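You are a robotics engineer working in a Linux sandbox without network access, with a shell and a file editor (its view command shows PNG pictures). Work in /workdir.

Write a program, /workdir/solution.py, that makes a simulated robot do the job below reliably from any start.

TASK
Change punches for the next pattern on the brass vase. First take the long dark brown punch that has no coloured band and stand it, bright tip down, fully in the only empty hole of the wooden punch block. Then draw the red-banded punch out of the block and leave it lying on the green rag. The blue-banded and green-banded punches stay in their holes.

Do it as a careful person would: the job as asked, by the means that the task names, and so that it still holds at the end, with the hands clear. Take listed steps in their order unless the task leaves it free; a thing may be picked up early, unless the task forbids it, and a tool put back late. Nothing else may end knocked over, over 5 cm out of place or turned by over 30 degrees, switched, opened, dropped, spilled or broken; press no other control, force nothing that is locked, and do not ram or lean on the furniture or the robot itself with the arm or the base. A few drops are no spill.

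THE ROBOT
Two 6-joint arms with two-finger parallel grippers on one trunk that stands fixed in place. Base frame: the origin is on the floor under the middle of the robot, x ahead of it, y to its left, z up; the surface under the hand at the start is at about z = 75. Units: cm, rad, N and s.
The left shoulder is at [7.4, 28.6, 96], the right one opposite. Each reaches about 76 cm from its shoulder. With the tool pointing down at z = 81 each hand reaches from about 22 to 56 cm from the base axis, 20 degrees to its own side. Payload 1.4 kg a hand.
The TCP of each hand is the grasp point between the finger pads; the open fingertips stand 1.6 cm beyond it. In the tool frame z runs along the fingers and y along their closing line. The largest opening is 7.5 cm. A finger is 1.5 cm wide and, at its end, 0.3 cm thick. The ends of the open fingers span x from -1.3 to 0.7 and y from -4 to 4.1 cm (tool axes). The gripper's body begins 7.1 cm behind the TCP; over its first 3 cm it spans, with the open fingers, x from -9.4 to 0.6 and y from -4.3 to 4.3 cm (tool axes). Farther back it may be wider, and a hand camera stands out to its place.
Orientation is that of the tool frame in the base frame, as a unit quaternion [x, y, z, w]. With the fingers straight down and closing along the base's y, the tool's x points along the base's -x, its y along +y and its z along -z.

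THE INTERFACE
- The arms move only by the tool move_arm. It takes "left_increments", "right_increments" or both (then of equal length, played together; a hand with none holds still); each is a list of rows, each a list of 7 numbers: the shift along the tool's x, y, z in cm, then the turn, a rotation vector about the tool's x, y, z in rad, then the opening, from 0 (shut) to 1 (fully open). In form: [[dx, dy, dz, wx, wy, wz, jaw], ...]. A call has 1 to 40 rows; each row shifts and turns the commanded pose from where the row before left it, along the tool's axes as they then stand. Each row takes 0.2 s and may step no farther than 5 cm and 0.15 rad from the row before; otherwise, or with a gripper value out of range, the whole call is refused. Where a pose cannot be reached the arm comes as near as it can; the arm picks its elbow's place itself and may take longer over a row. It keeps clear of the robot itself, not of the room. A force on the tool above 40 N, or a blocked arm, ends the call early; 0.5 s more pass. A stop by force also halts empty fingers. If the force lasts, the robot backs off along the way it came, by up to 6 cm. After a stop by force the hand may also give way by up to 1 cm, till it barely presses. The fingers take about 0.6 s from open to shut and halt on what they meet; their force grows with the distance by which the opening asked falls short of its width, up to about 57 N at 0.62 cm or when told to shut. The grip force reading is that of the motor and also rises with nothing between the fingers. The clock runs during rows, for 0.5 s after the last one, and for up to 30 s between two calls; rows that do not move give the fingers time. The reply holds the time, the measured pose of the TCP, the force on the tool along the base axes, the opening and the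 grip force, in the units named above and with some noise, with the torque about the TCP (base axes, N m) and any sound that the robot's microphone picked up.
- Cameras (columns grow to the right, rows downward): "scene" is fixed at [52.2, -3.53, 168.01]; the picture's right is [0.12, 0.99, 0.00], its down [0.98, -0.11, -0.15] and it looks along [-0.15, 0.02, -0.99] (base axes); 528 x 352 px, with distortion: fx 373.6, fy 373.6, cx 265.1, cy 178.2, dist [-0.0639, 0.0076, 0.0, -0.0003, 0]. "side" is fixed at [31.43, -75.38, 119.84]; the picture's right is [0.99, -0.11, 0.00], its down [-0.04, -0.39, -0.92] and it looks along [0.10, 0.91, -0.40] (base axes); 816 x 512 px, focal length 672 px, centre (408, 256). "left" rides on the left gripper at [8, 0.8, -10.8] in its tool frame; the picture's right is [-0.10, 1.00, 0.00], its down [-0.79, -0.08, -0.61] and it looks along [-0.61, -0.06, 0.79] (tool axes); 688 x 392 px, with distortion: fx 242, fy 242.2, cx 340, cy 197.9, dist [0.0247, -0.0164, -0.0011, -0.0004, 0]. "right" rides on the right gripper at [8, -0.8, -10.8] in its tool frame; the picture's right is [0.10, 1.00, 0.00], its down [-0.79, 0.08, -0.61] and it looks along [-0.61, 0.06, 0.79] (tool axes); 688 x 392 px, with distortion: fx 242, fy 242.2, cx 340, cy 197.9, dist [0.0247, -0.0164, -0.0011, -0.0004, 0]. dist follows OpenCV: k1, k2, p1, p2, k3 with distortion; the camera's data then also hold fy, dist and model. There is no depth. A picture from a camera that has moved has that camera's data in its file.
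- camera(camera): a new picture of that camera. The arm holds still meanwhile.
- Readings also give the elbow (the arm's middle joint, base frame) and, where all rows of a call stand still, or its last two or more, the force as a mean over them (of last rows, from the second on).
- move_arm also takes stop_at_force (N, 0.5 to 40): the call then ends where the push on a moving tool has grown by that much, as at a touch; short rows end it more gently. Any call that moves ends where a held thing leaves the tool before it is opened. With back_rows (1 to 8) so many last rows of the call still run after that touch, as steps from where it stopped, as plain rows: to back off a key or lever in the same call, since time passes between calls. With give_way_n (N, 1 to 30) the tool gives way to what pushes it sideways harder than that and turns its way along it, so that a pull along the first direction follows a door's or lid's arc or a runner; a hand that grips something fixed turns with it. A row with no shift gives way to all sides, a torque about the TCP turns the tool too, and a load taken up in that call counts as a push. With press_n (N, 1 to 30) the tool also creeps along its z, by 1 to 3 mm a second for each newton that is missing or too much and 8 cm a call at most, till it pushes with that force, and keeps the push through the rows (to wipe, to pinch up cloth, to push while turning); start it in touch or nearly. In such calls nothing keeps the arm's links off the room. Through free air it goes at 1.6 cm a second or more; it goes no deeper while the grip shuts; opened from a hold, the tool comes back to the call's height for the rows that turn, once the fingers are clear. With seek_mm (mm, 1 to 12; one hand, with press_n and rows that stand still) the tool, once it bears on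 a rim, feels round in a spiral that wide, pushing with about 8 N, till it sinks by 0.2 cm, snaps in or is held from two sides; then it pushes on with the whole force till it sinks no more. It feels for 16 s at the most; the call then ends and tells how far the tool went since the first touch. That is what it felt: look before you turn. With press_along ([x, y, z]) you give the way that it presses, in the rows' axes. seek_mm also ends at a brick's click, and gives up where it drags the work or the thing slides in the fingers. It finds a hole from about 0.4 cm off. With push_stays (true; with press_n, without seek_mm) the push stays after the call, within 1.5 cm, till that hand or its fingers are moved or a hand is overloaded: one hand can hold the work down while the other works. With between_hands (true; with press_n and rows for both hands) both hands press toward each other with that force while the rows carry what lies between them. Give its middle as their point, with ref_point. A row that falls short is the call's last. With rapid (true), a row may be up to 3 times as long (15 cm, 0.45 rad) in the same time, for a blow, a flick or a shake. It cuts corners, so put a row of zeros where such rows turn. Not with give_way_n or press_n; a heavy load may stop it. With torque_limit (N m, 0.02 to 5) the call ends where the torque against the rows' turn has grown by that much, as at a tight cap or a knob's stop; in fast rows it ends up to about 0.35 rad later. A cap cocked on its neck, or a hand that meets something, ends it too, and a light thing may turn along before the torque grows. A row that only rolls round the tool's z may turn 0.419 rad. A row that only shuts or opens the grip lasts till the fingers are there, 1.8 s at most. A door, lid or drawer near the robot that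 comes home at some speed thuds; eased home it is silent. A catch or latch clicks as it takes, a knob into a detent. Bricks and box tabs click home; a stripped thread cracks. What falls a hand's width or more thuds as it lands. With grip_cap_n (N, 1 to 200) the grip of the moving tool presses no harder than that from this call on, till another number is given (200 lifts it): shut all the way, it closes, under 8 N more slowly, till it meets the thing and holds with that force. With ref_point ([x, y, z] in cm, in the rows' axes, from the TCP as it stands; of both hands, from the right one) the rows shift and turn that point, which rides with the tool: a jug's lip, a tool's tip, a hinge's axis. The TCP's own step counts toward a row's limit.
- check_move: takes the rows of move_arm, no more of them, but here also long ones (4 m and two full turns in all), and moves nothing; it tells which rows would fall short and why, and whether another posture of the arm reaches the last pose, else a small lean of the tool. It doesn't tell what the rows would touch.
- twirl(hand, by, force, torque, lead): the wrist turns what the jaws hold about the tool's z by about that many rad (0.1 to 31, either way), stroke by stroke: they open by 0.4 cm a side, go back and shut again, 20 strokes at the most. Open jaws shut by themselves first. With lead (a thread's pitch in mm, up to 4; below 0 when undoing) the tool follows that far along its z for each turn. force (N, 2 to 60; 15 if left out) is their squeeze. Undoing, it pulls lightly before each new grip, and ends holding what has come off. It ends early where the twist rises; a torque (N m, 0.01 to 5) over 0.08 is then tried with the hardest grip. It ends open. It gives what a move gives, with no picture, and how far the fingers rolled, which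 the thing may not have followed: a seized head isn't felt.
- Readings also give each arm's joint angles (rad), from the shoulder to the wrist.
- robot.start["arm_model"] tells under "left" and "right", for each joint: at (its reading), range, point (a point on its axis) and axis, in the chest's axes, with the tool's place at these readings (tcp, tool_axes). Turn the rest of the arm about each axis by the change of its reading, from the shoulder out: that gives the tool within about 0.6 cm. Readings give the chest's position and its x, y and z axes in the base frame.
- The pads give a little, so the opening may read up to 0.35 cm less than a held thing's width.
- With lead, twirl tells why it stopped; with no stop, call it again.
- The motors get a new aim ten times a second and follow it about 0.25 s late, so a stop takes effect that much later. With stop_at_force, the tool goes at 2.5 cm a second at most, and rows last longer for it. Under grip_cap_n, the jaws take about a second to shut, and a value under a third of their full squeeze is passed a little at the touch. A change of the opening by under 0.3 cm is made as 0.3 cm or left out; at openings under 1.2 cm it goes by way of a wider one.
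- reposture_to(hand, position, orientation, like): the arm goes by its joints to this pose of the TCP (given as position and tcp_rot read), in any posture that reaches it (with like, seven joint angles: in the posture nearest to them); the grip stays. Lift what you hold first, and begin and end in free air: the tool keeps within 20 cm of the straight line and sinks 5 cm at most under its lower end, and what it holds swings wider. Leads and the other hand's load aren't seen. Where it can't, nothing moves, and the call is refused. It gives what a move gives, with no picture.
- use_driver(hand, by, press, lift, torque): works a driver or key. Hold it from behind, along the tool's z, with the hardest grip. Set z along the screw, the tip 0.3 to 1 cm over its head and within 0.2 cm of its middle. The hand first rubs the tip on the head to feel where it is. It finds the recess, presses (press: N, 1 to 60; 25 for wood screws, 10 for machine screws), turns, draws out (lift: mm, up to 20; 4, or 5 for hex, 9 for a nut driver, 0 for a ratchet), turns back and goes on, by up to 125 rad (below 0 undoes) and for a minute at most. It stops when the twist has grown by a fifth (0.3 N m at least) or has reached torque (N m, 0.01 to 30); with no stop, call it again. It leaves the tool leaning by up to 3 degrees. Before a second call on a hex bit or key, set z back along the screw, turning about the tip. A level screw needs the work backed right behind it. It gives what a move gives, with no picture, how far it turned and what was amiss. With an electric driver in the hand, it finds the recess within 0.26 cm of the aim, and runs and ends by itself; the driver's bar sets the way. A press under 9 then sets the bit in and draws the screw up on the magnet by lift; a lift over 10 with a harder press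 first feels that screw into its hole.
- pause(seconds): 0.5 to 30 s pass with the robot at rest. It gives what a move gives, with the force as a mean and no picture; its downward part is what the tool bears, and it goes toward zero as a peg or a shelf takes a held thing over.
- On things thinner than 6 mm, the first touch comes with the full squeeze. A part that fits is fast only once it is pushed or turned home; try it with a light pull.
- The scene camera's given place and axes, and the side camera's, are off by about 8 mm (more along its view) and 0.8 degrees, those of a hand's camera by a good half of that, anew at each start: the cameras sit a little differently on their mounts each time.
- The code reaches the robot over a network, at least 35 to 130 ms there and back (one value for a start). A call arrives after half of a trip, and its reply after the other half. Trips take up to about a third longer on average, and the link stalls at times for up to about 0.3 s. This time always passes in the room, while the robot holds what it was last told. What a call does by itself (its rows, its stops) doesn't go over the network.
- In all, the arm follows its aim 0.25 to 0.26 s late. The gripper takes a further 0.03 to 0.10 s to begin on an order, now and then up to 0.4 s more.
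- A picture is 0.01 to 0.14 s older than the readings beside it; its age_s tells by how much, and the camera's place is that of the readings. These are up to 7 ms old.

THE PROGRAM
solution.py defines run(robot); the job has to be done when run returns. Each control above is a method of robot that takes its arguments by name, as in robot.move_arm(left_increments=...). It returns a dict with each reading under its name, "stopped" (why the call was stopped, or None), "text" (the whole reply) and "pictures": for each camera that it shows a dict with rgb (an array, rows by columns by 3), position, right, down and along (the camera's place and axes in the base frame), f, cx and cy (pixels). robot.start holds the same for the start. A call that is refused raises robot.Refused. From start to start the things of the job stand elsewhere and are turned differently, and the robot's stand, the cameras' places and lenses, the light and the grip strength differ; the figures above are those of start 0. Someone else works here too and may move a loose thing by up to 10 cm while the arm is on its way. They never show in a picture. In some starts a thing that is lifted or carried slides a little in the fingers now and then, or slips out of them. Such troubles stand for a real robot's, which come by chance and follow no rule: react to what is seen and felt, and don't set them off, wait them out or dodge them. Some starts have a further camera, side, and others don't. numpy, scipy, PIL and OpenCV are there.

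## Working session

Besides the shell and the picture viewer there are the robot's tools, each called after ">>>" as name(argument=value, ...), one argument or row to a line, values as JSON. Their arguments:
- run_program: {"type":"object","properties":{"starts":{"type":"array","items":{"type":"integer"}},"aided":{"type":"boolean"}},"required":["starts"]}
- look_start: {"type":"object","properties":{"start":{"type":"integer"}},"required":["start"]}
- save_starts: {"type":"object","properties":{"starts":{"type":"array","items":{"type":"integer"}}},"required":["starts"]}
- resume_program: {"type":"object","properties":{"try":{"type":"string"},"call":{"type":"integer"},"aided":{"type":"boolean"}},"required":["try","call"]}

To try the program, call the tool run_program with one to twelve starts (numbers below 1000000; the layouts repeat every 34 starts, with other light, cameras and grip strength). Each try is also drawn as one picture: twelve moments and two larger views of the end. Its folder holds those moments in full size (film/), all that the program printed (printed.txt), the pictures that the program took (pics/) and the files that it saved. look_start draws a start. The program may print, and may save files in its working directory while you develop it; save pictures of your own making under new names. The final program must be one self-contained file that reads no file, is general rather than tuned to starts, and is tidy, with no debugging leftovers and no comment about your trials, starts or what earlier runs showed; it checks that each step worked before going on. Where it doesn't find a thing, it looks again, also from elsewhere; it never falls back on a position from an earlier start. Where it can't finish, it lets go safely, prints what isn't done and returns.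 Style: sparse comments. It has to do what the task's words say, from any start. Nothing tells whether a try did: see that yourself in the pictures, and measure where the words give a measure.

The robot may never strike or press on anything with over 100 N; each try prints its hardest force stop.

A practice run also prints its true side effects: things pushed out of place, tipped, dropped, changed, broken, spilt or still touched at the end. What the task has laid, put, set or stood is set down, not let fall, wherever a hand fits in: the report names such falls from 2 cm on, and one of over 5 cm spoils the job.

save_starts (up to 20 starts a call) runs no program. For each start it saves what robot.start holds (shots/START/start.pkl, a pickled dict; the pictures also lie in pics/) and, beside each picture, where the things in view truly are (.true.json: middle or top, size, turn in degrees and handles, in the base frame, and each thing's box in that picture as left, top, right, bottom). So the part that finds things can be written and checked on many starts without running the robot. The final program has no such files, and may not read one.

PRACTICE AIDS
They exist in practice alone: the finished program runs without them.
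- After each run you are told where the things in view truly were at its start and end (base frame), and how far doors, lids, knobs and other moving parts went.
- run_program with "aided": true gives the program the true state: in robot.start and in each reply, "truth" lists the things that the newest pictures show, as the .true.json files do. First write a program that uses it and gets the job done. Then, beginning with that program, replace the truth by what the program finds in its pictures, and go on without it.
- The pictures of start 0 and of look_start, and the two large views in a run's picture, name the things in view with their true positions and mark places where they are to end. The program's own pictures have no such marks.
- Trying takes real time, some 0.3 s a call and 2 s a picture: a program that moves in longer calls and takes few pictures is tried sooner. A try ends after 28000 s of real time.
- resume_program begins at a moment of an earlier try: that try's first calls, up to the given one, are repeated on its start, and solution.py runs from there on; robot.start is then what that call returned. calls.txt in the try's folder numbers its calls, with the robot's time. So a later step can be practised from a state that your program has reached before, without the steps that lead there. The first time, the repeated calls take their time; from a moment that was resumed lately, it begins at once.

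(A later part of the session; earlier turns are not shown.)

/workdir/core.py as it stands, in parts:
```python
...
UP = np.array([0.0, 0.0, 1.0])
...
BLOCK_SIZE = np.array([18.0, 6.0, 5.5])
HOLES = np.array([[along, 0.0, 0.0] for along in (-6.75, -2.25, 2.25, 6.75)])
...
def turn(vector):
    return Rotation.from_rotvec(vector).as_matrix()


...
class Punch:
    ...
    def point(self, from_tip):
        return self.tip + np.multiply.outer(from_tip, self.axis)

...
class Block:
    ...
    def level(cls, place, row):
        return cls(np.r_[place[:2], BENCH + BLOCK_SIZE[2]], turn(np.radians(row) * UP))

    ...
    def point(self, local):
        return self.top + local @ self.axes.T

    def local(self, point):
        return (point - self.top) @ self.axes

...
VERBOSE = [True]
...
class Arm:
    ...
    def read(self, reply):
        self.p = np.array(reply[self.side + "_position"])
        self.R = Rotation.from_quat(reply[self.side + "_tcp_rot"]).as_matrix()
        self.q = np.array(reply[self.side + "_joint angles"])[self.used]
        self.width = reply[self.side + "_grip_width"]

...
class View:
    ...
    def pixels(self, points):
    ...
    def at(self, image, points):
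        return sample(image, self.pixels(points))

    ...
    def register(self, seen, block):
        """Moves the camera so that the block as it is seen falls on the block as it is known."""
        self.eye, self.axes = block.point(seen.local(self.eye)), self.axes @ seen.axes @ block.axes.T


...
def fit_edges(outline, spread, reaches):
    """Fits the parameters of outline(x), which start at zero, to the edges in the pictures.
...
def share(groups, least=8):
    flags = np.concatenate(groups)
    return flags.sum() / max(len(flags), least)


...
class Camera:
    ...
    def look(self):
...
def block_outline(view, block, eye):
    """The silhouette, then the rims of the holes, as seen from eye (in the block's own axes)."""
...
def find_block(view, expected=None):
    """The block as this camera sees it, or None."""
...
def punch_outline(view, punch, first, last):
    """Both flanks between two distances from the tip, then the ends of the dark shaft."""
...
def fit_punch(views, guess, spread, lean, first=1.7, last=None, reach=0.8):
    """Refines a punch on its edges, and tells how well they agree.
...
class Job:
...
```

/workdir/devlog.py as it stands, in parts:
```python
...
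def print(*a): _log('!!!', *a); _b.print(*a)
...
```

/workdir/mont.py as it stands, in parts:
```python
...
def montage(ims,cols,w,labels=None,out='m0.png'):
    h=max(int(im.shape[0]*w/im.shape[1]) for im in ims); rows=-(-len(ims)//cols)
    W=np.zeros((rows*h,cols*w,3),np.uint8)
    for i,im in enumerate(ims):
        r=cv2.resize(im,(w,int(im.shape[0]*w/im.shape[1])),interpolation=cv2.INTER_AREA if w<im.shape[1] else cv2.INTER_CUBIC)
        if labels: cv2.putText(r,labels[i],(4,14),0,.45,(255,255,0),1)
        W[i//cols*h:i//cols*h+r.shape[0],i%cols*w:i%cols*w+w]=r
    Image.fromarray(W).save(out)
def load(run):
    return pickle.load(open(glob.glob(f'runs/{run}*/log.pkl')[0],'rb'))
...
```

>>> run_program(
  starts=[14,3],
  aided=true,
)

```text
start 14: the program ran to its end; ended at 271 s after 150 calls; force stops 0; side effects: none; picture: runs/007_start14/film.png
truly, at the start (base frame, cm): dark chasing punch middle [48.1, -18.0, 75.6], turned 114.0 degrees; fourth punch block hole top [50.0, 5.2, 76.2], turned -90.0 degrees; red-banded punch middle [49.6, 18.3, 81.9], turned 45.0 degrees; green rag middle [66.6, -10.9, 76.0], its own corners [[72.9, -3.8, 75.2], [75.2, -8.6, 75.9], [64.0, -23.7, 75.4], [69.6, -11.1, 77.3]], 52% lying open; green-banded punch middle [50.0, 9.7, 81.9], turned 147.0 degrees; blue-banded punch middle [50.0, 13.9, 81.9], turned 88.0 degrees; wooden punch block middle [50.0, 12.0, 77.7], turned -90.0 degrees; brown felt dauber middle [64.0, 20.0, 77.1], turned -90.0 degrees; wooden-handled scriber middle [54.6, 33.2, 75.6], turned -87.0 degrees
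truly, at the end (base frame, cm): dark chasing punch middle [49.5, 3.8, 82.3], turned 66.0 degrees; fourth punch block hole top [50.0, 4.5, 76.2], turned -89.0 degrees; red-banded punch middle [68.6, -12.6, 75.8], turned 83.0 degrees; green rag middle [66.7, -10.6, 75.8], its own corners [[73.0, -3.4, 75.2], [75.1, -8.5, 76.3], [63.8, -23.4, 75.3], [69.8, -10.6, 75.2]], 52% lying open; wooden-handled scriber middle [54.6, 33.2, 75.6], turned -87.0 degrees; blue-banded punch middle [49.7, 13.1, 81.9], turned 88.0 degrees; green-banded punch middle [50.0, 8.6, 81.9], turned 110.0 degrees
Setback: the red punch is not where it was.
Setback: there is no room to grasp the dark punch.
Setback: there is no room to grasp the dark punch.
Setback: there is no room to grasp the red punch.
Setback: there is no room to grasp the dark punch.
NOT DONE

start 3: the program ran to its end; ended at 261 s after 128 calls; force stops 0; side effects: none; picture: runs/007_start3/film.png
truly, at the start (base frame, cm): dark chasing punch middle [37.2, -24.4, 75.6], turned -21.0 degrees; fourth punch block hole top [45.0, 0.2, 76.2], turned -90.0 degrees; red-banded punch middle [44.6, 13.3, 81.9], turned 45.0 degrees; green rag middle [61.6, -15.9, 76.0], its own corners [[67.9, -8.8, 75.2], [70.2, -13.6, 75.9], [59.0, -28.7, 75.4], [64.6, -16.1, 77.3]], 52% lying open; blue-banded punch middle [45.0, 8.9, 81.9], turned 88.0 degrees; green-banded punch middle [45.0, 4.7, 81.9], turned 147.0 degrees; wooden punch block middle [45.0, 7.0, 77.7], turned -90.0 degrees; wooden-handled scriber middle [49.6, 28.2, 75.6], turned -87.0 degrees; brown felt dauber middle [59.0, 15.0, 77.1], turned -90.0 degrees
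truly, at the end (base frame, cm): dark chasing punch middle [45.3, -0.4, 82.3], turned 98.0 degrees; fourth punch block hole top [45.0, 0.3, 76.2], turned -90.0 degrees; red-banded punch middle [44.6, 13.3, 81.9], turned 45.0 degrees; green rag middle [61.6, -15.9, 76.0], its own corners [[67.9, -8.8, 75.2], [70.2, -13.6, 75.9], [59.0, -28.7, 75.4], [64.6, -16.1, 77.3]], 52% lying open; plain brass bowl middle [45.0, 57.0, 78.0], turned -90.0 degrees; wooden-handled scriber middle [49.6, 28.2, 75.6], turned -87.0 degrees; blue-banded punch middle [45.0, 8.9, 81.9], turned 88.0 degrees; green-banded punch middle [45.0, 4.8, 81.9], turned 157.0 degrees; wooden punch block middle [45.0, 7.0, 77.7], turned -90.0 degrees
Setback: the red punch is not where it was.
Setback: the red punch is not where it was.
Setback: the red punch is not where it was.
Setback: the red punch is not where it was.
Setback: the red punch is not where it was.
NOT DONE
```

```bash
cd /workdir && grep -v "route\|nudge<sink" runs/007_start14/trace.txt | cut -c1-175 | head -150
```

```text
   #1 r travel<park<take_overview<survey n=4 t=1.7 [26.12, -45.02, 99.9] F[3.9, -1.2, 2.7] w=7.5
   #2 l travel<park<take_overview<survey n=13 t=5.0 [26.04, 42.02, 99.93] F[2.6, -0.5, 1.4] w=7.5
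   #3 camera scene take_overview<survey dark[48.1, -18.0, 75.6] 114 0 red-[49.6, 18.3, 81.9] 45 95 wood[50.0, 12.0, 77.7] -90 0
      . block 1.00
      . scene block [49.92 12.11 80.22] 90.11
   #4 l travel<watch<see_block<survey n=15 t=9.1 [40.18, 11.24, 92.14] F[2.4, -3.4, 1.9] w=5.49
   #5 camera left watch<see_block<survey dark[48.1, -18.0, 75.6] 114 0 red-[49.6, 18.3, 81.9] 45 95 wood[50.0, 12.0, 77.7] -90 0
      . block 0.87
      . left sees block [51.56 11.68 80.5 ] 90.90 raw [50.79 12.45 79.47] tilt [ 3.47 -2.72]
      . hole [ 1.5  -0.03] empty
      . hole [1.37 0.38] green
      . hole [1.48 0.86] blue
      . hole [1.13 0.71] red
   #6 l travel<park<survey n=15 t=13.1 [26.01, 41.98, 99.71] F[0.6, -1.2, -2.5] w=5.49
      . bar 0.46 [ 50.07 -18.86  75.6 ] [0.14 0.03] False
      . fits [ 1.   -0.29  1.    0.34]
      . located [ 49.77 -18.27  75.6 ] 114.40
      . grasp Grasp(flip=180, lean=18, along=9.3, opening=3.8) 9.18
   #7 r travel<pick n=15 t=17.4 [51.17, -21.46, 85.44] F[-8.5, -0.4, 0.2] w=3.8
   #8 camera right pick dark[48.1, -18.0, 75.6] 114 0 red-[49.6, 18.3, 81.9] 45 95 wood[50.0, 12.0, 77.7] -90 0
      . bar 0.44 [ 47.59 -17.05  75.6 ] [0.16 0.07] False
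      . fits [ 0.79 -0.86  0.85  0.93]
      . close look [ 47.27 -16.71  75.6 ] 116.00
      . grasp Grasp(flip=180, lean=18, along=9.3, opening=3.8) 11.49
   #9 r nudge<servo<pick n=7 t=19.7 [48.6, -19.81, 78.94] F[4.2, 0.4, -0.6] w=3.8
   #10 camera right pick dark[48.1, -18.0, 75.6] 114 0 red-[49.6, 18.3, 81.9] 45 95 wood[50.0, 12.0, 77.7] -90 0
      . low look [ 47.78 -17.75  75.64] 116.27 1.00
   #11 r nudge<servo<pick n=2 t=20.8 [49.33, -20.64, 79.13] F[-10.6, 0.6, 1.5] w=3.8
   #12 r nudge<servo<pick n=1 t=21.6 [49.28, -20.81, 78.45] F[0.1, -0.9, 1.1] w=3.8
   #18 r relax<sink<pick n=1 t=27.0 [49.29, -20.57, 76.7] F[-5.6, -0.1, 1.4] w=3.8
   #19 r set_opening<grip<pick n=1 t=28.0 [49.41, -20.56, 76.81] F[-5.1, -0.3, 0.1] w=1.2
   #20 r relax<grip<pick n=1 t=28.8 [49.48, -20.54, 76.88] F[-6.0, -0.4, 0.1] w=1.2
   #21 r nudge<pick n=3 t=29.9 [49.05, -20.66, 78.64] F[8.2, -0.4, -2.5] w=1.2
      . insertion -10 2.90
   #22 r travel<insert n=32 t=37.0 [51.34, 3.71, 98.37] F[1.1, 0.3, 1.0] w=1.2
   #23 l travel<watch<see_block<insert n=15 t=40.8 [45.79, 12.99, 92.46] F[-1.0, 0.2, 1.1] w=5.49
   #24 camera left watch<see_block<insert dark[51.4, 4.4, 94.5] 172 90 red-[49.6, 18.3, 81.9] 45 95 wood[50.0, 12.0, 77.7] -90 0
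      . block 0.80
      . left sees block [51.24 11.37 80.5 ] 88.30 raw [50.6  11.14 78.98] tilt [2.51 0.27]
   #25 r nudge<servo<insert n=7 t=43.0 [51.32, 3.01, 93.21] F[0.7, 1.1, 0.7] w=1.2
   #26 camera left watch<see_block<measure_held dark[51.3, 3.9, 89.4] 166 90 red-[49.6, 18.3, 81.9] 45 95 wood[50.0, 12.0, 77.7] -90 0
      . block 0.78
      . left sees block [51.26 11.48 80.5 ] 88.20 raw [50.61 11.18 78.99] tilt [2.52 0.5 ]
   #27 l travel<watch<see_block<measure_held n=9 t=45.6 [36.45, 4.46, 94.44] F[0.4, 1.0, -3.2] w=5.49
   #28 camera left watch<see_block<measure_held dark[51.3, 3.9, 89.4] 166 90 red-[49.6, 18.3, 81.9] 45 95 wood[50.0, 12.0, 77.7] -90 0
      . block 0.88
      . left sees block [52.28 11.71 80.5 ] 90.90 raw [51.21 12.64 79.59] tilt [ 3.73 -2.7 ]
      . upright 0.54 [ 0.66  0.46 -0.02] [0.12 0.08 0.99]
      . upright 0.53 [ 0.   -0.22  0.73] [0.01 0.11 0.99]
      . upright fits [(array([52.41,  3.51, 83.4 ]), (0.71)), (array([52.44,  3.49, 83.38]), (0.69)), (array([52.38,  3.65, 84.44]), (0.71))]
      . held [ 1.03 -0.36 -0.29] off hole [ 0.84 -1.42  2.9 ] [ 2.23  1.41 56.94] 0.71
   #29 r nudge<servo<insert n=3 t=47.1 [50.02, 4.15, 91.46] F[0.1, -1.5, 3.1] w=1.2
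   #30 l travel<watch<see_block<measure_held n=13 t=50.5 [45.74, 12.83, 92.54] F[1.7, -1.2, 2.8] w=5.49
   #31 camera left watch<see_block<measure_held dark[50.3, 4.9, 87.6] 112 92 red-[49.6, 18.3, 81.9] 45 95 wood[50.0, 12.0, 77.7] -90 0
      . block 0.80
      . left sees block [51.31 11.48 80.5 ] 88.60 raw [50.71 11.31 78.98] tilt [2.37 0.15]
   #32 l travel<watch<see_block<measure_held n=13 t=53.9 [36.64, 4.26, 95.69] F[1.0, 0.3, 2.5] w=5.49
   #33 camera left watch<see_block<measure_held dark[50.3, 4.9, 87.6] 114 92 red-[49.6, 18.3, 81.9] 45 95 wood[50.0, 12.0, 77.7] -90 0
      . block 0.88
      . left sees block [52.43 11.73 80.5 ] 91.10 raw [51.26 12.83 79.55] tilt [ 3.68 -2.89]
      . upright 0.54 [-0.09 -0.07  1.82] [0.09 0.06 0.99]
      . upright 0.50 [ 0.   -0.13 -0.29] [0.   0.1  0.99]
      . upright fits [(array([51.72,  4.67, 81.52]), (0.77)), (array([51.75,  4.64, 81.48]), (0.77)), (array([51.58,  4.8 , 82.52]), (0.79))]
      . held [ 0.11 -0.15  0.8 ] off hole [ 0.01 -0.13  2.02] [ 0.67 -0.84 56.99] 0.79
   #34 r nudge<servo<insert n=1 t=55.1 [49.84, 4.43, 90.62] F[-1.3, -0.9, -0.5] w=1.2
   #44 r relax<sink<insert n=1 t=64.7 [49.82, 4.62, 86.31] F[2.2, 0.8, -0.4] w=1.2
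      . depth 3.08
   #47 r relax<sink<insert n=1 t=67.6 [49.9, 4.65, 86.29] F[-1.7, 0.0, 1.0] w=1.2
      . depth 3.12
   #48 r set_opening<release<insert n=1 t=68.5 [49.9, 4.68, 86.31] F[0.5, -0.5, 0.5] w=2.91
   #49 r nudge<release<insert n=7 t=70.5 [48.83, -1.0, 87.12] F[4.3, 2.8, -2.2] w=2.91
   #50 r travel<park<take_overview<survey n=20 t=75.2 [26.22, -44.79, 99.58] F[-1.5, 0.6, -2.7] w=2.91
   #51 l travel<park<take_overview<survey n=18 t=79.5 [25.96, 41.99, 99.66] F[2.9, 1.1, 0.9] w=5.49
   #52 camera scene take_overview<survey dark[49.8, 4.6, 82.3] 75 103 red-[49.6, 18.3, 81.9] 45 95 wood[50.0, 12.0, 77.7] -90 0
      . block 1.00
      . scene block [51.57 11.69 80.22] 90.21
   #53 l travel<watch<see_block<survey n=16 t=83.8 [41.7, 10.78, 92.32] F[1.5, -0.8, 1.0] w=5.49
   #54 camera left watch<see_block<survey dark[49.8, 4.6, 82.3] 75 103 red-[49.6, 18.3, 81.9] 45 95 wood[50.0, 12.0, 77.7] -90 0
      . block 0.76
      . left sees block [51.01 11.77 80.5 ] 90.60 raw [50.58 12.34 79.56] tilt [ 1.93 -2.28]
      . hole [1.64 0.62] dark
      . hole [1.55 0.38] green
      . hole [1.45 0.73] blue
      . hole [1.22 0.71] red
      . upright 0.52 [-0.27 -1.17 -0.09] [-0.02 -0.08  1.  ]
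      . upright fits [(array([51.46,  5.51, 75.87]), (0.94)), (array([51.48,  5.53, 75.83]), (0.96)), (array([51.4 ,  5.29, 76.97]), (0.88))]
      . stands [ 0.44  0.51 -0.37] [-0.04 -0.21  0.98] 0.96
   #55 l travel<park<survey n=16 t=88.0 [26.05, 41.92, 99.7] F[2.0, -1.0, -1.2] w=5.49
      . draw ((-90), 16) 1.47
   #56 r travel<draw n=34 t=95.6 [44.48, 18.88, 88.16] F[0.5, 0.4, 2.9] w=2.91
   #57 camera right draw dark[49.8, 4.6, 82.3] 75 103 red-[49.6, 18.3, 81.9] 45 95 wood[50.0, 12.0, 77.7] -90 0
      . upright 0.55 [-0.01  0.3  -0.02] [-0.    0.08  1.  ]
      . upright fits [(array([51.14, 19.26, 76.2 ]), (0.98)), (array([51.07, 19.25, 75.07]), (0.83)), (array([51.13, 19.21, 77.33]), (0.98))]
      . standing 0.13 [ 2.33 -3.88 56.82] 0.98 red
   #58 r nudge<servo<draw n=5 t=97.3 [47.64, 18.19, 85.53] F[-1.9, -1.4, 1.2] w=2.91
   #59 r nudge<servo<draw n=1 t=98.1 [47.8, 18.52, 86.12] F[-4.0, -5.7, 1.2] w=2.91
   #60 camera right draw dark[49.8, 4.6, 82.3] 75 103 red-[49.6, 18.3, 81.9] 45 95 wood[50.0, 12.0, 77.7] -90 0
      . upright 0.50 [-0.01  0.08  0.21] [ 0.01 -0.08  1.  ]
      . upright fits [(array([51.05, 19.22, 76.13]), (0.94)), (array([51.02, 19.27, 74.97]), (0.79)), (array([51.01, 19.11, 77.29]), (1.0))]
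      . standing -0.14 [ 3.45 -3.76 56.77] 1.00 red
   #61 r nudge<servo<draw n=4 t=99.6 [50.76, 18.48, 85.25] F[-5.4, -8.9, 1.2] w=2.91
   #62 camera right draw dark[49.8, 4.6, 82.3] 75 103 red-[49.6, 18.3, 81.9] 45 95 wood[50.0, 12.0, 77.7] -90 0
      . upright 0.25 [-0.03  0.27 -1.54] [-0.03  0.28  0.96]
      . upright fits [(array([51.01, 17.59, 76.36]), (0.29)), (array([50.74, 19.19, 75.24]), (0.78)), (array([50.93, 17.89, 77.66]), (0.31))]
      . standing 0.18 [ 0.41 -3.19 56.91] 0.78 None
   #63 r nudge<draw n=6 t=101.6 [46.07, 18.35, 85.86] F[4.6, 8.0, -2.7] w=2.91
!!! Setback: the red punch is not where it was.
   #64 r travel<park<take_overview<survey n=34 t=109.0 [26.16, -45.08, 99.9] F[5.0, -1.7, 2.2] w=2.91
   #65 camera scene take_overview<survey dark[49.8, 4.6, 82.3] 75 103 red-[49.8, 18.2, 81.8] 77 104 wood[50.0, 12.0, 77.7] -90 0
      . block 1.00
      . scene block [51.02 11.77 80.22] 90.23
   #66 l travel<watch<see_block<survey n=15 t=113.1 [41.26, 10.72, 92.54] F[1.1, -1.4, 2.4] w=5.49
   #67 camera left watch<see_block<survey dark[49.8, 4.6, 82.3] 75 103 red-[49.8, 18.2, 81.8] 77 104 wood[50.0, 12.0, 77.7] -90 0
      . block 0.84
      . left sees block [51.32 11.71 80.5 ] 90.70 raw [50.67 12.39 79.52] tilt [ 2.86 -2.59]
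      . hole [1.52 0.68] dark
      . hole [1.54 0.43] green
      . hole [1.53 0.8 ] blue
      . hole [1.11 0.67] red
      . upright 0.50 [-0.23 -1.03 -0.51] [-0.02 -0.1   0.99]
      . upright fits [(array([51.77,  5.51, 75.87]), (0.9)), (array([51.78,  5.52, 75.83]), (0.9)), (array([51.68,  5.26, 77.04]), (0.83))]
      . stands [ 0.42  0.54 -0.33] [-0.05 -0.21  0.98] 0.90
   #68 l travel<park<survey n=15 t=117.2 [26.03, 41.8, 99.6] F[-2.2, -2.5, -4.0] w=5.49
      . draw ((-90), 16) 1.47
   #69 r travel<draw n=34 t=124.8 [44.78, 18.67, 88.13] F[-0.2, 0.0, 2.7] w=2.91
   #70 camera right draw dark[49.8, 4.6, 82.3] 75 103 red-[49.8, 18.2, 81.8] 77 104 wood[50.0, 12.0, 77.7] -90 0
      . upright 0.54 [ 0.   -0.11  0.09] [ 0.   -0.08  1.  ]
      . upright fits [(array([51.4 , 20.04, 76.48]), (1.0)), (array([51.34, 20.23, 75.43]), (0.85)), (array([51.37, 19.8 , 77.52]), (1.0))]
      . standing -0.44 [  2.81 -12.75  55.48] 1.00 red
   #71 r nudge<servo<draw n=5 t=126.5 [48.0, 17.63, 85.48] F[-4.1, -4.5, 2.6] w=2.91
   #72 r nudge<servo<draw n=1 t=127.3 [48.22, 18.0, 85.9] F[-6.1, -10.7, 2.5] w=2.91
   #73 camera right draw dark[49.8, 4.6, 82.3] 75 103 red-[49.8, 18.2, 81.8] 77 104 wood[50.0, 12.0, 77.7] -90 0
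      . upright 0.53 [-0.01  0.08  0.9 ] [ 0.   -0.03  1.  ]
      . upright fits [(array([51.12, 19.91, 76.73]), (1.0)), (array([51.07, 20.09, 75.72]), (0.9)), (array([51.05, 19.66, 77.73]), (1.0))]
      . standing 0.03 [  3.81 -11.77  55.64] 1.00 red
   #74 r nudge<servo<draw n=3 t=128.7 [50.89, 17.98, 85.4] F[-6.5, -8.7, 1.2] w=2.91
   #75 camera right draw dark[49.8, 4.6, 82.3] 75 103 red-[50.5, 18.2, 81.7] 133 104 wood[50.0, 12.0, 77.7] -90 0
      . upright 0.24 [-0.04  0.48 -1.68] [-0.01  0.13  0.99]
      . upright fits [(array([50.93, 20.14, 76.42]), (0.74)), (array([50.94, 20.21, 75.68]), (0.65)), (array([50.97, 19.97, 77.13]), (0.92))]
      . standing -0.16 [  8.14 -13.14  54.86] 0.92 red
   #76 r set_opening<grip<draw n=1 t=129.8 [50.94, 18.33, 85.59] F[-0.1, 3.2, 0.7] w=1.12
   #77 r relax<grip<draw n=1 t=130.6 [50.83, 18.49, 85.54] F[-3.7, -5.8, 0.3] w=1.12
   #78 r nudge<lift<draw n=2 t=131.5 [50.76, 18.48, 85.71] F[7.0, 11.0, -4.9] w=1.12
   #79 r nudge<lift<draw n=3 t=132.7 [50.71, 18.11, 87.88] F[-2.7, -5.4, -2.0] w=1.12
   #80 r nudge<lift<draw n=2 t=133.9 [50.79, 18.42, 89.51] F[7.3, 11.5, -2.2] w=1.12
   #81 r nudge<lift<draw n=2 t=134.8 [50.91, 18.38, 90.65] F[0.6, -0.4, -3.2] w=1.12
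   #82 r nudge<lift<draw n=2 t=135.8 [50.76, 18.51, 92.42] F[0.6, -1.7, -5.5] w=1.12
      . lay on rag ((3.0, [68.0, -11.5, 76.5], 80), 24) 14.34
   #83 r travel<set_down<lay_on_rag n=29 t=142.7 [67.11, -15.03, 83.46] F[-13.5, -0.7, -0.2] w=1.12
   #84 camera right check<set_down<lay_on_rag dark[49.5, 3.8, 82.3] 66 103 red-[67.4, -12.7, 83.7] 84 111 wood[49.8, 11.3, 77.7] -89 0
```

```bash
cd /workdir && grep -v "route\|nudge<sink" runs/007_start14/trace.txt | cut -c1-175 | sed -n '151,200p'; grep "left sees\|scene block\|standing\|held\|depth\|stands\|look" runs/007_start3/trace.txt | grep -v '#' | cut -c1-150 | head -40
```

```text
      . rag beneath 1.00 0.89
   #85 r nudge<servo<set_down<lay_on_rag n=4 t=144.3 [67.14, -14.98, 79.95] F[1.3, 0.5, 1.3] w=1.12
   #93 r relax<sink<set_down<lay_on_rag n=1 t=152.0 [67.86, -14.93, 77.48] F[11.4, 1.0, -1.7] w=1.12
   #94 r set_opening<release<set_down<lay_on_rag n=1 t=153.4 [68.32, -14.9, 77.84] F[0.7, 0.4, 0.7] w=2.93
   #95 r nudge<release<set_down<lay_on_rag n=7 t=155.3 [64.34, -16.29, 81.08] F[8.0, 0.8, -1.1] w=2.93
   #96 r travel<park<take_overview<survey n=19 t=159.8 [26.31, -45.03, 99.85] F[4.9, -1.6, 3.5] w=2.93
   #97 camera scene take_overview<survey dark[49.5, 3.8, 82.3] 66 103 red-[68.6, -12.6, 75.8] 83 43
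      . block 1.00
      . scene block [51.12 10.93 80.26] 91.57
   #98 l travel<watch<see_block<survey n=16 t=163.9 [41.42, 9.75, 92.42] F[-2.7, 3.2, 0.1] w=5.49
   #99 camera left watch<see_block<survey dark[49.5, 3.8, 82.3] 66 103 red-[68.6, -12.6, 75.8] 83 43 wood[49.8, 11.3, 77.7] -89 0
      . block 0.88
      . left sees block [51.41 10.99 80.5 ] 92.20 raw [50.56 11.7  79.5 ] tilt [ 3.77 -2.66]
      . hole [1.53 0.28] None
      . hole [1.6  0.45] green
      . hole [1.51 0.81] blue
      . hole [ 1.48 -0.04] empty
   #100 l travel<watch<see_block<survey n=3 t=165.4 [41.9, 13.1, 91.99] F[3.6, -2.7, 0.2] w=5.49
   #101 camera left watch<see_block<survey dark[49.5, 3.8, 82.3] 66 103 red-[68.6, -12.6, 75.8] 83 43 wood[49.8, 11.3, 77.7] -89 0
      . block 0.69
      . left sees block [51.05 11.12 80.5 ] 92.00 raw [50.18 11.59 79.53] tilt [ 4.17 -1.87]
      . hole [1.53 0.12] empty
      . hole [1.53 0.71] green
      . hole [1.46 0.65] blue
      . hole [1.89 0.03] empty
   #102 l travel<park<survey n=14 t=169.3 [25.85, 41.75, 99.87] F[-2.6, -3.1, -3.0] w=5.49
      . bar 0.23 [50.89 -0.16 75.6 ] [ 0.09 -0.03] False
      . fits [ 0.62  2.1   0.54 -2.03]
   #103 r travel<watch<views<locate n=18 t=174.3 [56.36, -14.98, 96.47] F[9.3, 1.4, 0.9] w=5.53
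   #104 camera right watch<views<locate dark[49.5, 3.8, 82.3] 66 103 red-[68.6, -12.6, 75.8] 83 43 wood[49.8, 11.3, 77.7] -89 0
      . bar 0.43 [51.38 29.59 75.6 ] [0.08 0.01] False
      . fits [ 0.9   0.86  0.77 -1.02]
      . located [50.9  28.22 75.6 ] -95.25
!!! Setback: there is no room to grasp the dark punch.
   #105 r travel<park<take_overview<survey n=18 t=179.0 [26.08, -44.92, 99.78] F[2.6, -2.7, 2.1] w=5.53
   #106 camera scene take_overview<survey dark[49.5, 3.8, 82.3] 66 103 red-[68.6, -12.6, 75.8] 83 43
      . block 0.99
      . scene block [51.4  10.99 80.27] 91.62
   #107 l travel<watch<see_block<survey n=16 t=183.1 [41.55, 9.75, 92.38] F[1.1, 0.3, 2.0] w=5.49
   #108 camera left watch<see_block<survey dark[49.5, 3.8, 82.3] 66 103 red-[68.6, -12.6, 75.8] 83 43 wood[49.8, 11.3, 77.7] -89 0
      . block 0.89
      . left sees block [51.38 10.97 80.5 ] 92.20 raw [50.52 11.66 79.51] tilt [ 3.8  -2.62]
      . hole [1.6  0.26] None
      . hole [1.6  0.43] green
      . hole [1.44 0.79] blue
      . hole [ 1.45 -0.04] empty
   #109 l travel<watch<see_block<survey n=3 t=184.6 [41.83, 13.16, 91.97] F[2.5, -3.5, -1.0] w=5.49
   #110 camera left watch<see_block<survey dark[49.5, 3.8, 82.3] 66 103 red-[68.6, -12.6, 75.8] 83 43 wood[49.8, 11.3, 77.7] -89 0
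      . block 0.68
      . left sees block [51.09 11.14 80.5 ] 92.00 raw [50.23 11.61 79.46] tilt [ 4.11 -1.88]
      . scene block [45.15  7.68 80.45] 89.76
      . left sees block [45.65  5.46 80.5 ] 92.40 raw [45.81  4.93 81.8 ] tilt [-0.55  5.3 ]
      . close look [ 37.01 -24.66  75.6 ] -16.26
      . low look [ 37.44 -24.52  75.01] -16.16 1.00
      . scene block [45.66  5.46 80.45] 89.75
      . left sees block [45.48  5.   80.5 ] 93.50 raw [45.61  4.8  81.59] tilt [-0.97  4.51]
      . close look [ 38.65 -24.68  75.6 ] 105.26
      . low look [ 38.83 -24.69  75.23] 105.38 1.00
      . left sees block [45.41  5.6  80.5 ] 91.30 raw [45.59  4.92 81.11] tilt [-0.82  4.23]
      . left sees block [45.45  5.63 80.5 ] 91.30 raw [45.6   4.94 81.1 ] tilt [-0.69  4.31]
      . left sees block [46.1   4.56 80.5 ] 94.10 raw [45.37  4.44 80.66] tilt [0.73 5.14]
      . held [-0.73 -2.03  0.61] off hole [-1.2  -3.16  3.39] [ 0.95  0.69 56.99] 0.77
      . left sees block [45.54  5.79 80.5 ] 91.70 raw [45.7   5.13 81.07] tilt [-0.78  4.31]
      . left sees block [45.93  4.7  80.5 ] 94.10 raw [45.3   4.51 80.71] tilt [0.32 4.95]
      . held [ 0.05 -0.01  0.74] off hole [0.08 0.01 1.95] [ 1.19 -0.56 56.98] 0.90
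      . depth 3.38
      . depth 3.37
      . scene block [45.49  5.02 80.41] 89.81
      . left sees block [45.46  5.01 80.5 ] 93.70 raw [45.59  4.8  81.56] tilt [-1.17  4.64]
      . stands [0.39 0.42 0.06] [-0.07 -0.17  0.98] 0.74
      . standing 1.17 [ 2.9   0.2  56.93] 1.00 None
      . scene block [45.46  5.02 80.43] 89.80
      . left sees block [45.47  5.06 80.5 ] 93.60 raw [45.61  4.79 81.52] tilt [-1.17  4.75]
      . stands [ 0.49  0.88 -1.1 ] [-0.07 -0.2   0.98] 0.87
      . standing 1.17 [ 2.8   0.2  56.93] 0.98 None
      . scene block [45.47  5.05 80.42] 89.82
      . left sees block [45.46  5.07 80.5 ] 93.60 raw [45.6   4.82 81.53] tilt [-1.22  4.75]
      . stands [ 0.47  0.73 -1.19] [-0.06 -0.18  0.98] 0.79
      . standing 1.06 [ 2.68  0.28 56.94] 1.00 None
      . scene block [45.45  5.08 80.41] 89.83
      . left sees block [45.42  5.06 80.5 ] 93.70 raw [45.58  4.83 81.53] tilt [-1.25  4.69]
      . stands [0.35 0.38 0.06] [-0.07 -0.16  0.98] 0.81
      . standing 1.11 [ 2.82  0.24 56.93] 1.00 None
      . scene block [45.43  5.05 80.42] 89.81
      . left sees block [45.48  5.01 80.5 ] 93.70 raw [45.59  4.81 81.55] tilt [-1.04  4.6 ]
      . stands [0.39 0.41 0.06] [-0.07 -0.16  0.98] 0.74
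      . standing 1.21 [ 2.88  0.41 56.93] 1.00 None
```

```bash
cd /workdir && cat > rp.py <<'EOF'
# replay helpers: views from a logged run
from core import *
import core,mont
np.set_printoptions(precision=2,suppress=True,linewidth=200)
class Replay:
    def __init__(s,run):
        s.start,s.L=mont.load(run); s.J=Job(s)
    def camera(s,camera): return s.L[s.i-1][2]
    def view(s,i):
        s.i=i; name=s.L[i-1][1]['camera']; s.truth={t['name']:t for t in s.start.get('truth',[])}
        for n,k,r,_ in s.L[:i]:
            for t in r.get('truth',[]): s.truth[t['name']]=t
            if n=='move_arm': s.J.left.read(r); s.J.right.read(r)
        s.rgb=s.L[i-1][2]['pictures'][name]['rgb']
        return (s.J.scene if name=='scene' else s.J.cameras[getattr(s.J,name)]).look()
    def block(s):
        t=s.truth['wooden punch block']; return Block.level(np.array(t['centre']),t['yaw']%180)
    def shots(s,name,within=''): return [i+1 for i,c in enumerate(s.L) if c[0]=='camera' and c[1]['camera']==name and within in '<'.join(c[3])]
def overlay(rgb,parts,k=3,box=None):
    im=cv2.resize(np.uint8(255*(rgb/255.)**.7),None,fx=k,fy=k,interpolation=cv2.INTER_CUBIC)
    P=np.vstack([p[1] for p in parts])
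    for x,y in P: cv2.circle(im,(int((x+.5)*k),int((y+.5)*k)),1,(0,255,255),-1)
    x0,y0,x1,y1=box or (*np.int32(np.maximum(P.min(0)-20,0)),*np.int32(P.max(0)+20))
    return im[y0*k:y1*k,x0*k:x1*k]
EOF
cat > t1.py <<'EOF'
from rp import *
ims=[]
for run,ix in(('007_start14',(5,26)),('007_start3',None)):
    r=Replay(run); print(r.J.cameras[r.J.left].shift)
    for i in ix or (r.shots('left')[0],r.shots('left')[2]):
        v=r.view(i); b=find_block(v,r.block()); ims.append(overlay(r.rgb,block_outline(v,b,b.local(v.eye)),4,(235,0,435,140) if len(ims)%2==0 else (290,0,490,140)))
mont.montage(ims,2,800)
EOF
python3 t1.py
```

```text
[-0.09 -0.16 -0.06]
      . block 0.87
      . block 0.78
[ 0.29  0.35 -1.08]
      . block 0.88
      . block 0.81
```

View /workdir/m0.png

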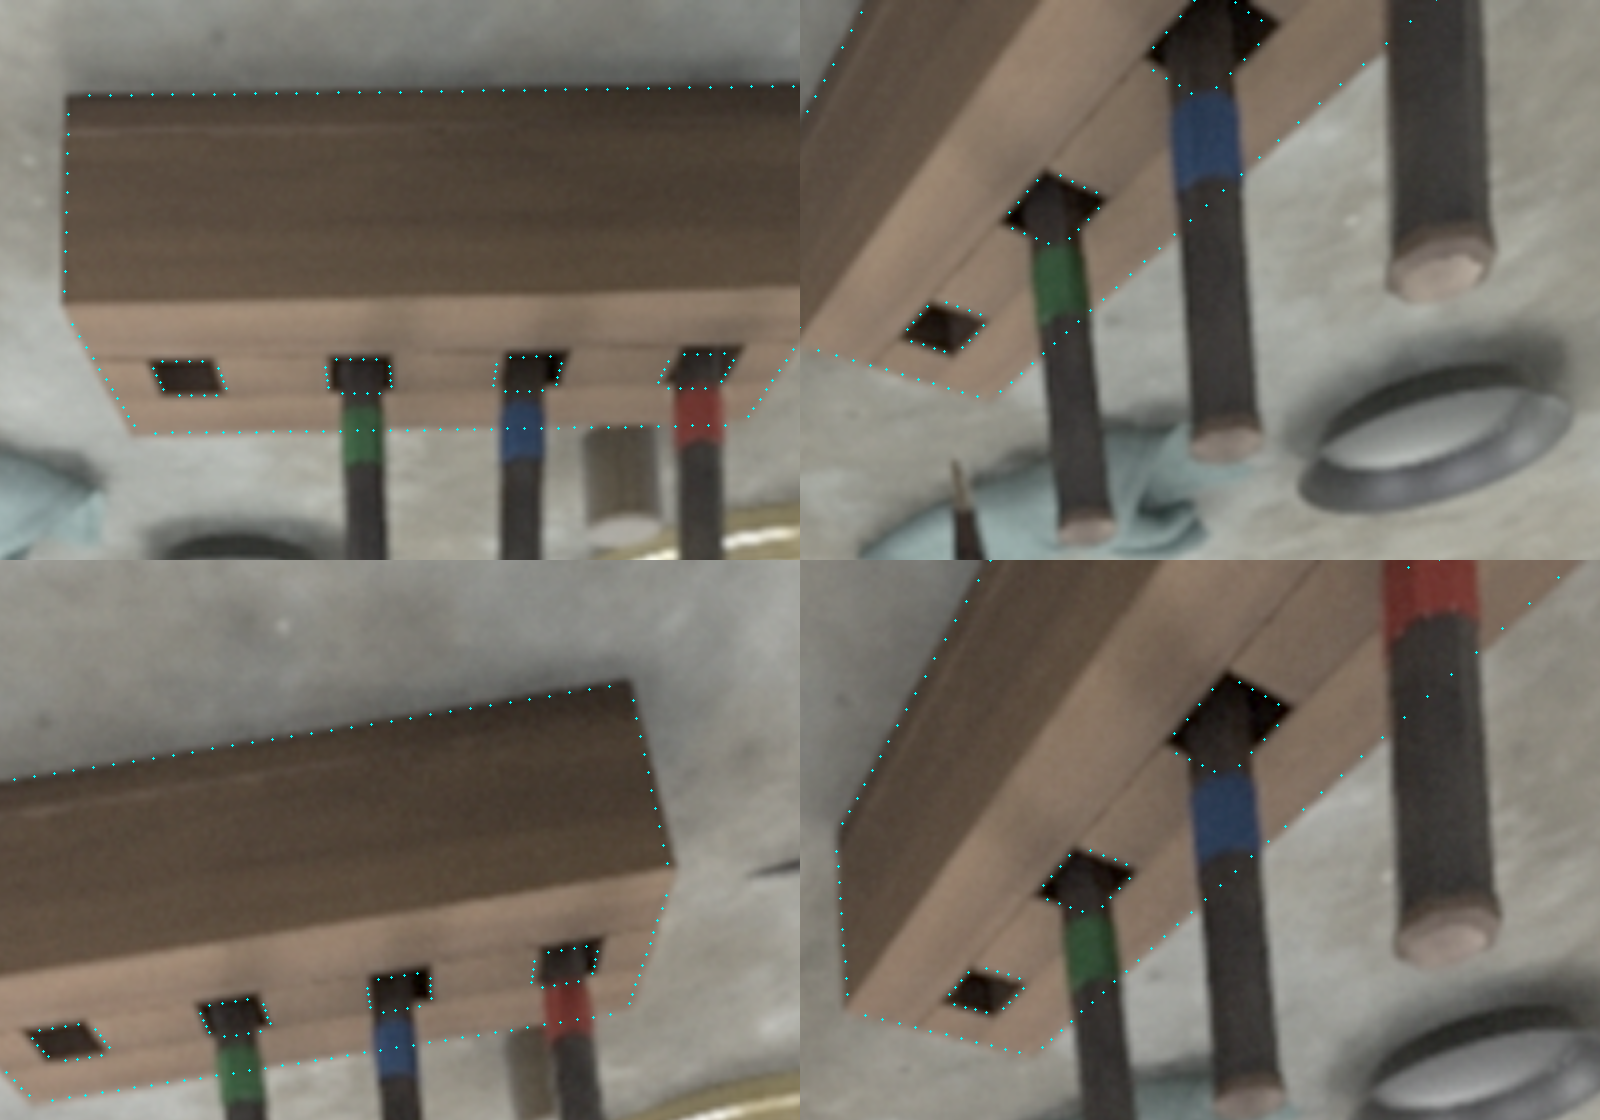

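```bash
cd /workdir && cat > t1.py <<'EOF'
from rp import *
VERBOSE[0]=False
# joint fit of the block's measures
D=[]
for run in('007_start14','007_start3'):
    r=Replay(run)
    for i in r.shots('left')[:8]:
        v=r.view(i); b=find_block(v,r.block()); D.append((v,b))
S0,H0=BLOCK_SIZE.copy(),HOLES.copy()
def outline(x):
    core.BLOCK_SIZE[:]=S0+x[:3]; core.HOLE_WIDTH=1.7+x[3]; core.HOLES[:,1]=x[4]; core.HOLES[:,0]=H0[:,0]+x[5]
    out=[]
    for k,(v,b) in enumerate(D):
        y=x[6+6*k:12+6*k]; P=block_outline(v,Block(b.top+y[:3],turn(y[3:])@b.axes),b.local(v.eye)); out+=P
    return out
import numpy
ar=numpy.arange
class NP:
    def __getattr__(s,n): return getattr(numpy,n)
    def arange(s,*a):
        if len(a)==3 and a[2]==.5 and abs(a[0]+a[1]-.1)<1e-9 and a[1]<9.5: return numpy.linspace(a[0],-a[0],34 if a[1]>5 else 10)
        return ar(*a)
core.np=NP()
x,g=fit_edges(outline,[.5]*6+[1,1,1,.05,.05,.05]*len(D),[3,3,2,2,2]); print(x[:6],share(g))
core.np=numpy; core.BLOCK_SIZE[:]=S0; core.HOLES[:]=H0; core.HOLE_WIDTH=1.7
ims=[]
for run in('007_start14','007_start3'):
    r=Replay(run); ix=r.shots('left','measure')[2:4]; V=[]; rg=[]
    for i in ix:
        v=r.view(i); b=r.block(); v.register(find_block(v,b),b); V.append(v); rg.append(r.rgb)
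    c=np.array(r.truth['dark chasing punch']['centre']); g=Punch('dark',c-6.25*UP,UP)
    p,q=fit_punch(V,g,[.5,.5,.01],[.1,.1,.01],1.7,8); print(p.middle-c,q)
    for v,im in zip(V,rg):
        x,y=np.int32(v.pixels(p.middle)); ims.append(overlay(im,punch_outline(v,p,1.7,8),5,(x-35,y-70,x+35,y+50)))
        print(v.at(v.steel,p.point(np.arange(-1,4,.25))))
r=Replay('007_start3'); i=r.shots('right','draw')[0]; r.view(i); ims.append(r.rgb[0:240,270:410])
mont.montage(ims,5,330)
EOF
python3 t1.py
```

```text
[-0.26 -0.24 -0.26 -0.14 -0.06  0.  ] 0.9006369426751593
[-0.21  0.17  0.  ] 0.6458333333333334
[2.09 1.83 1.24 0.55 0.45 0.48 0.48 0.49 0.52 0.67 1.29 1.62 1.64 1.69 1.87 1.83 1.71 1.63 1.59 1.55]
[1.88 1.55 0.7  0.3  0.31 0.4  0.48 0.51 0.56 0.86 1.22 1.41 1.54 1.6  1.57 1.6  1.57 1.47 1.4  1.38]
[-0.33  0.12  0.  ] 0.5
[1.85 1.6  0.9  0.38 0.38 0.45 0.48 0.56 0.59 0.7  1.21 1.64 1.65 1.74 1.82 1.84 1.7  1.73 1.71 1.63]
[2.1  1.22 0.53 0.39 0.46 0.52 0.53 0.47 0.53 0.72 1.08 1.37 1.59 1.68 1.71 1.71 1.75 1.72 1.6  1.6 ]
```

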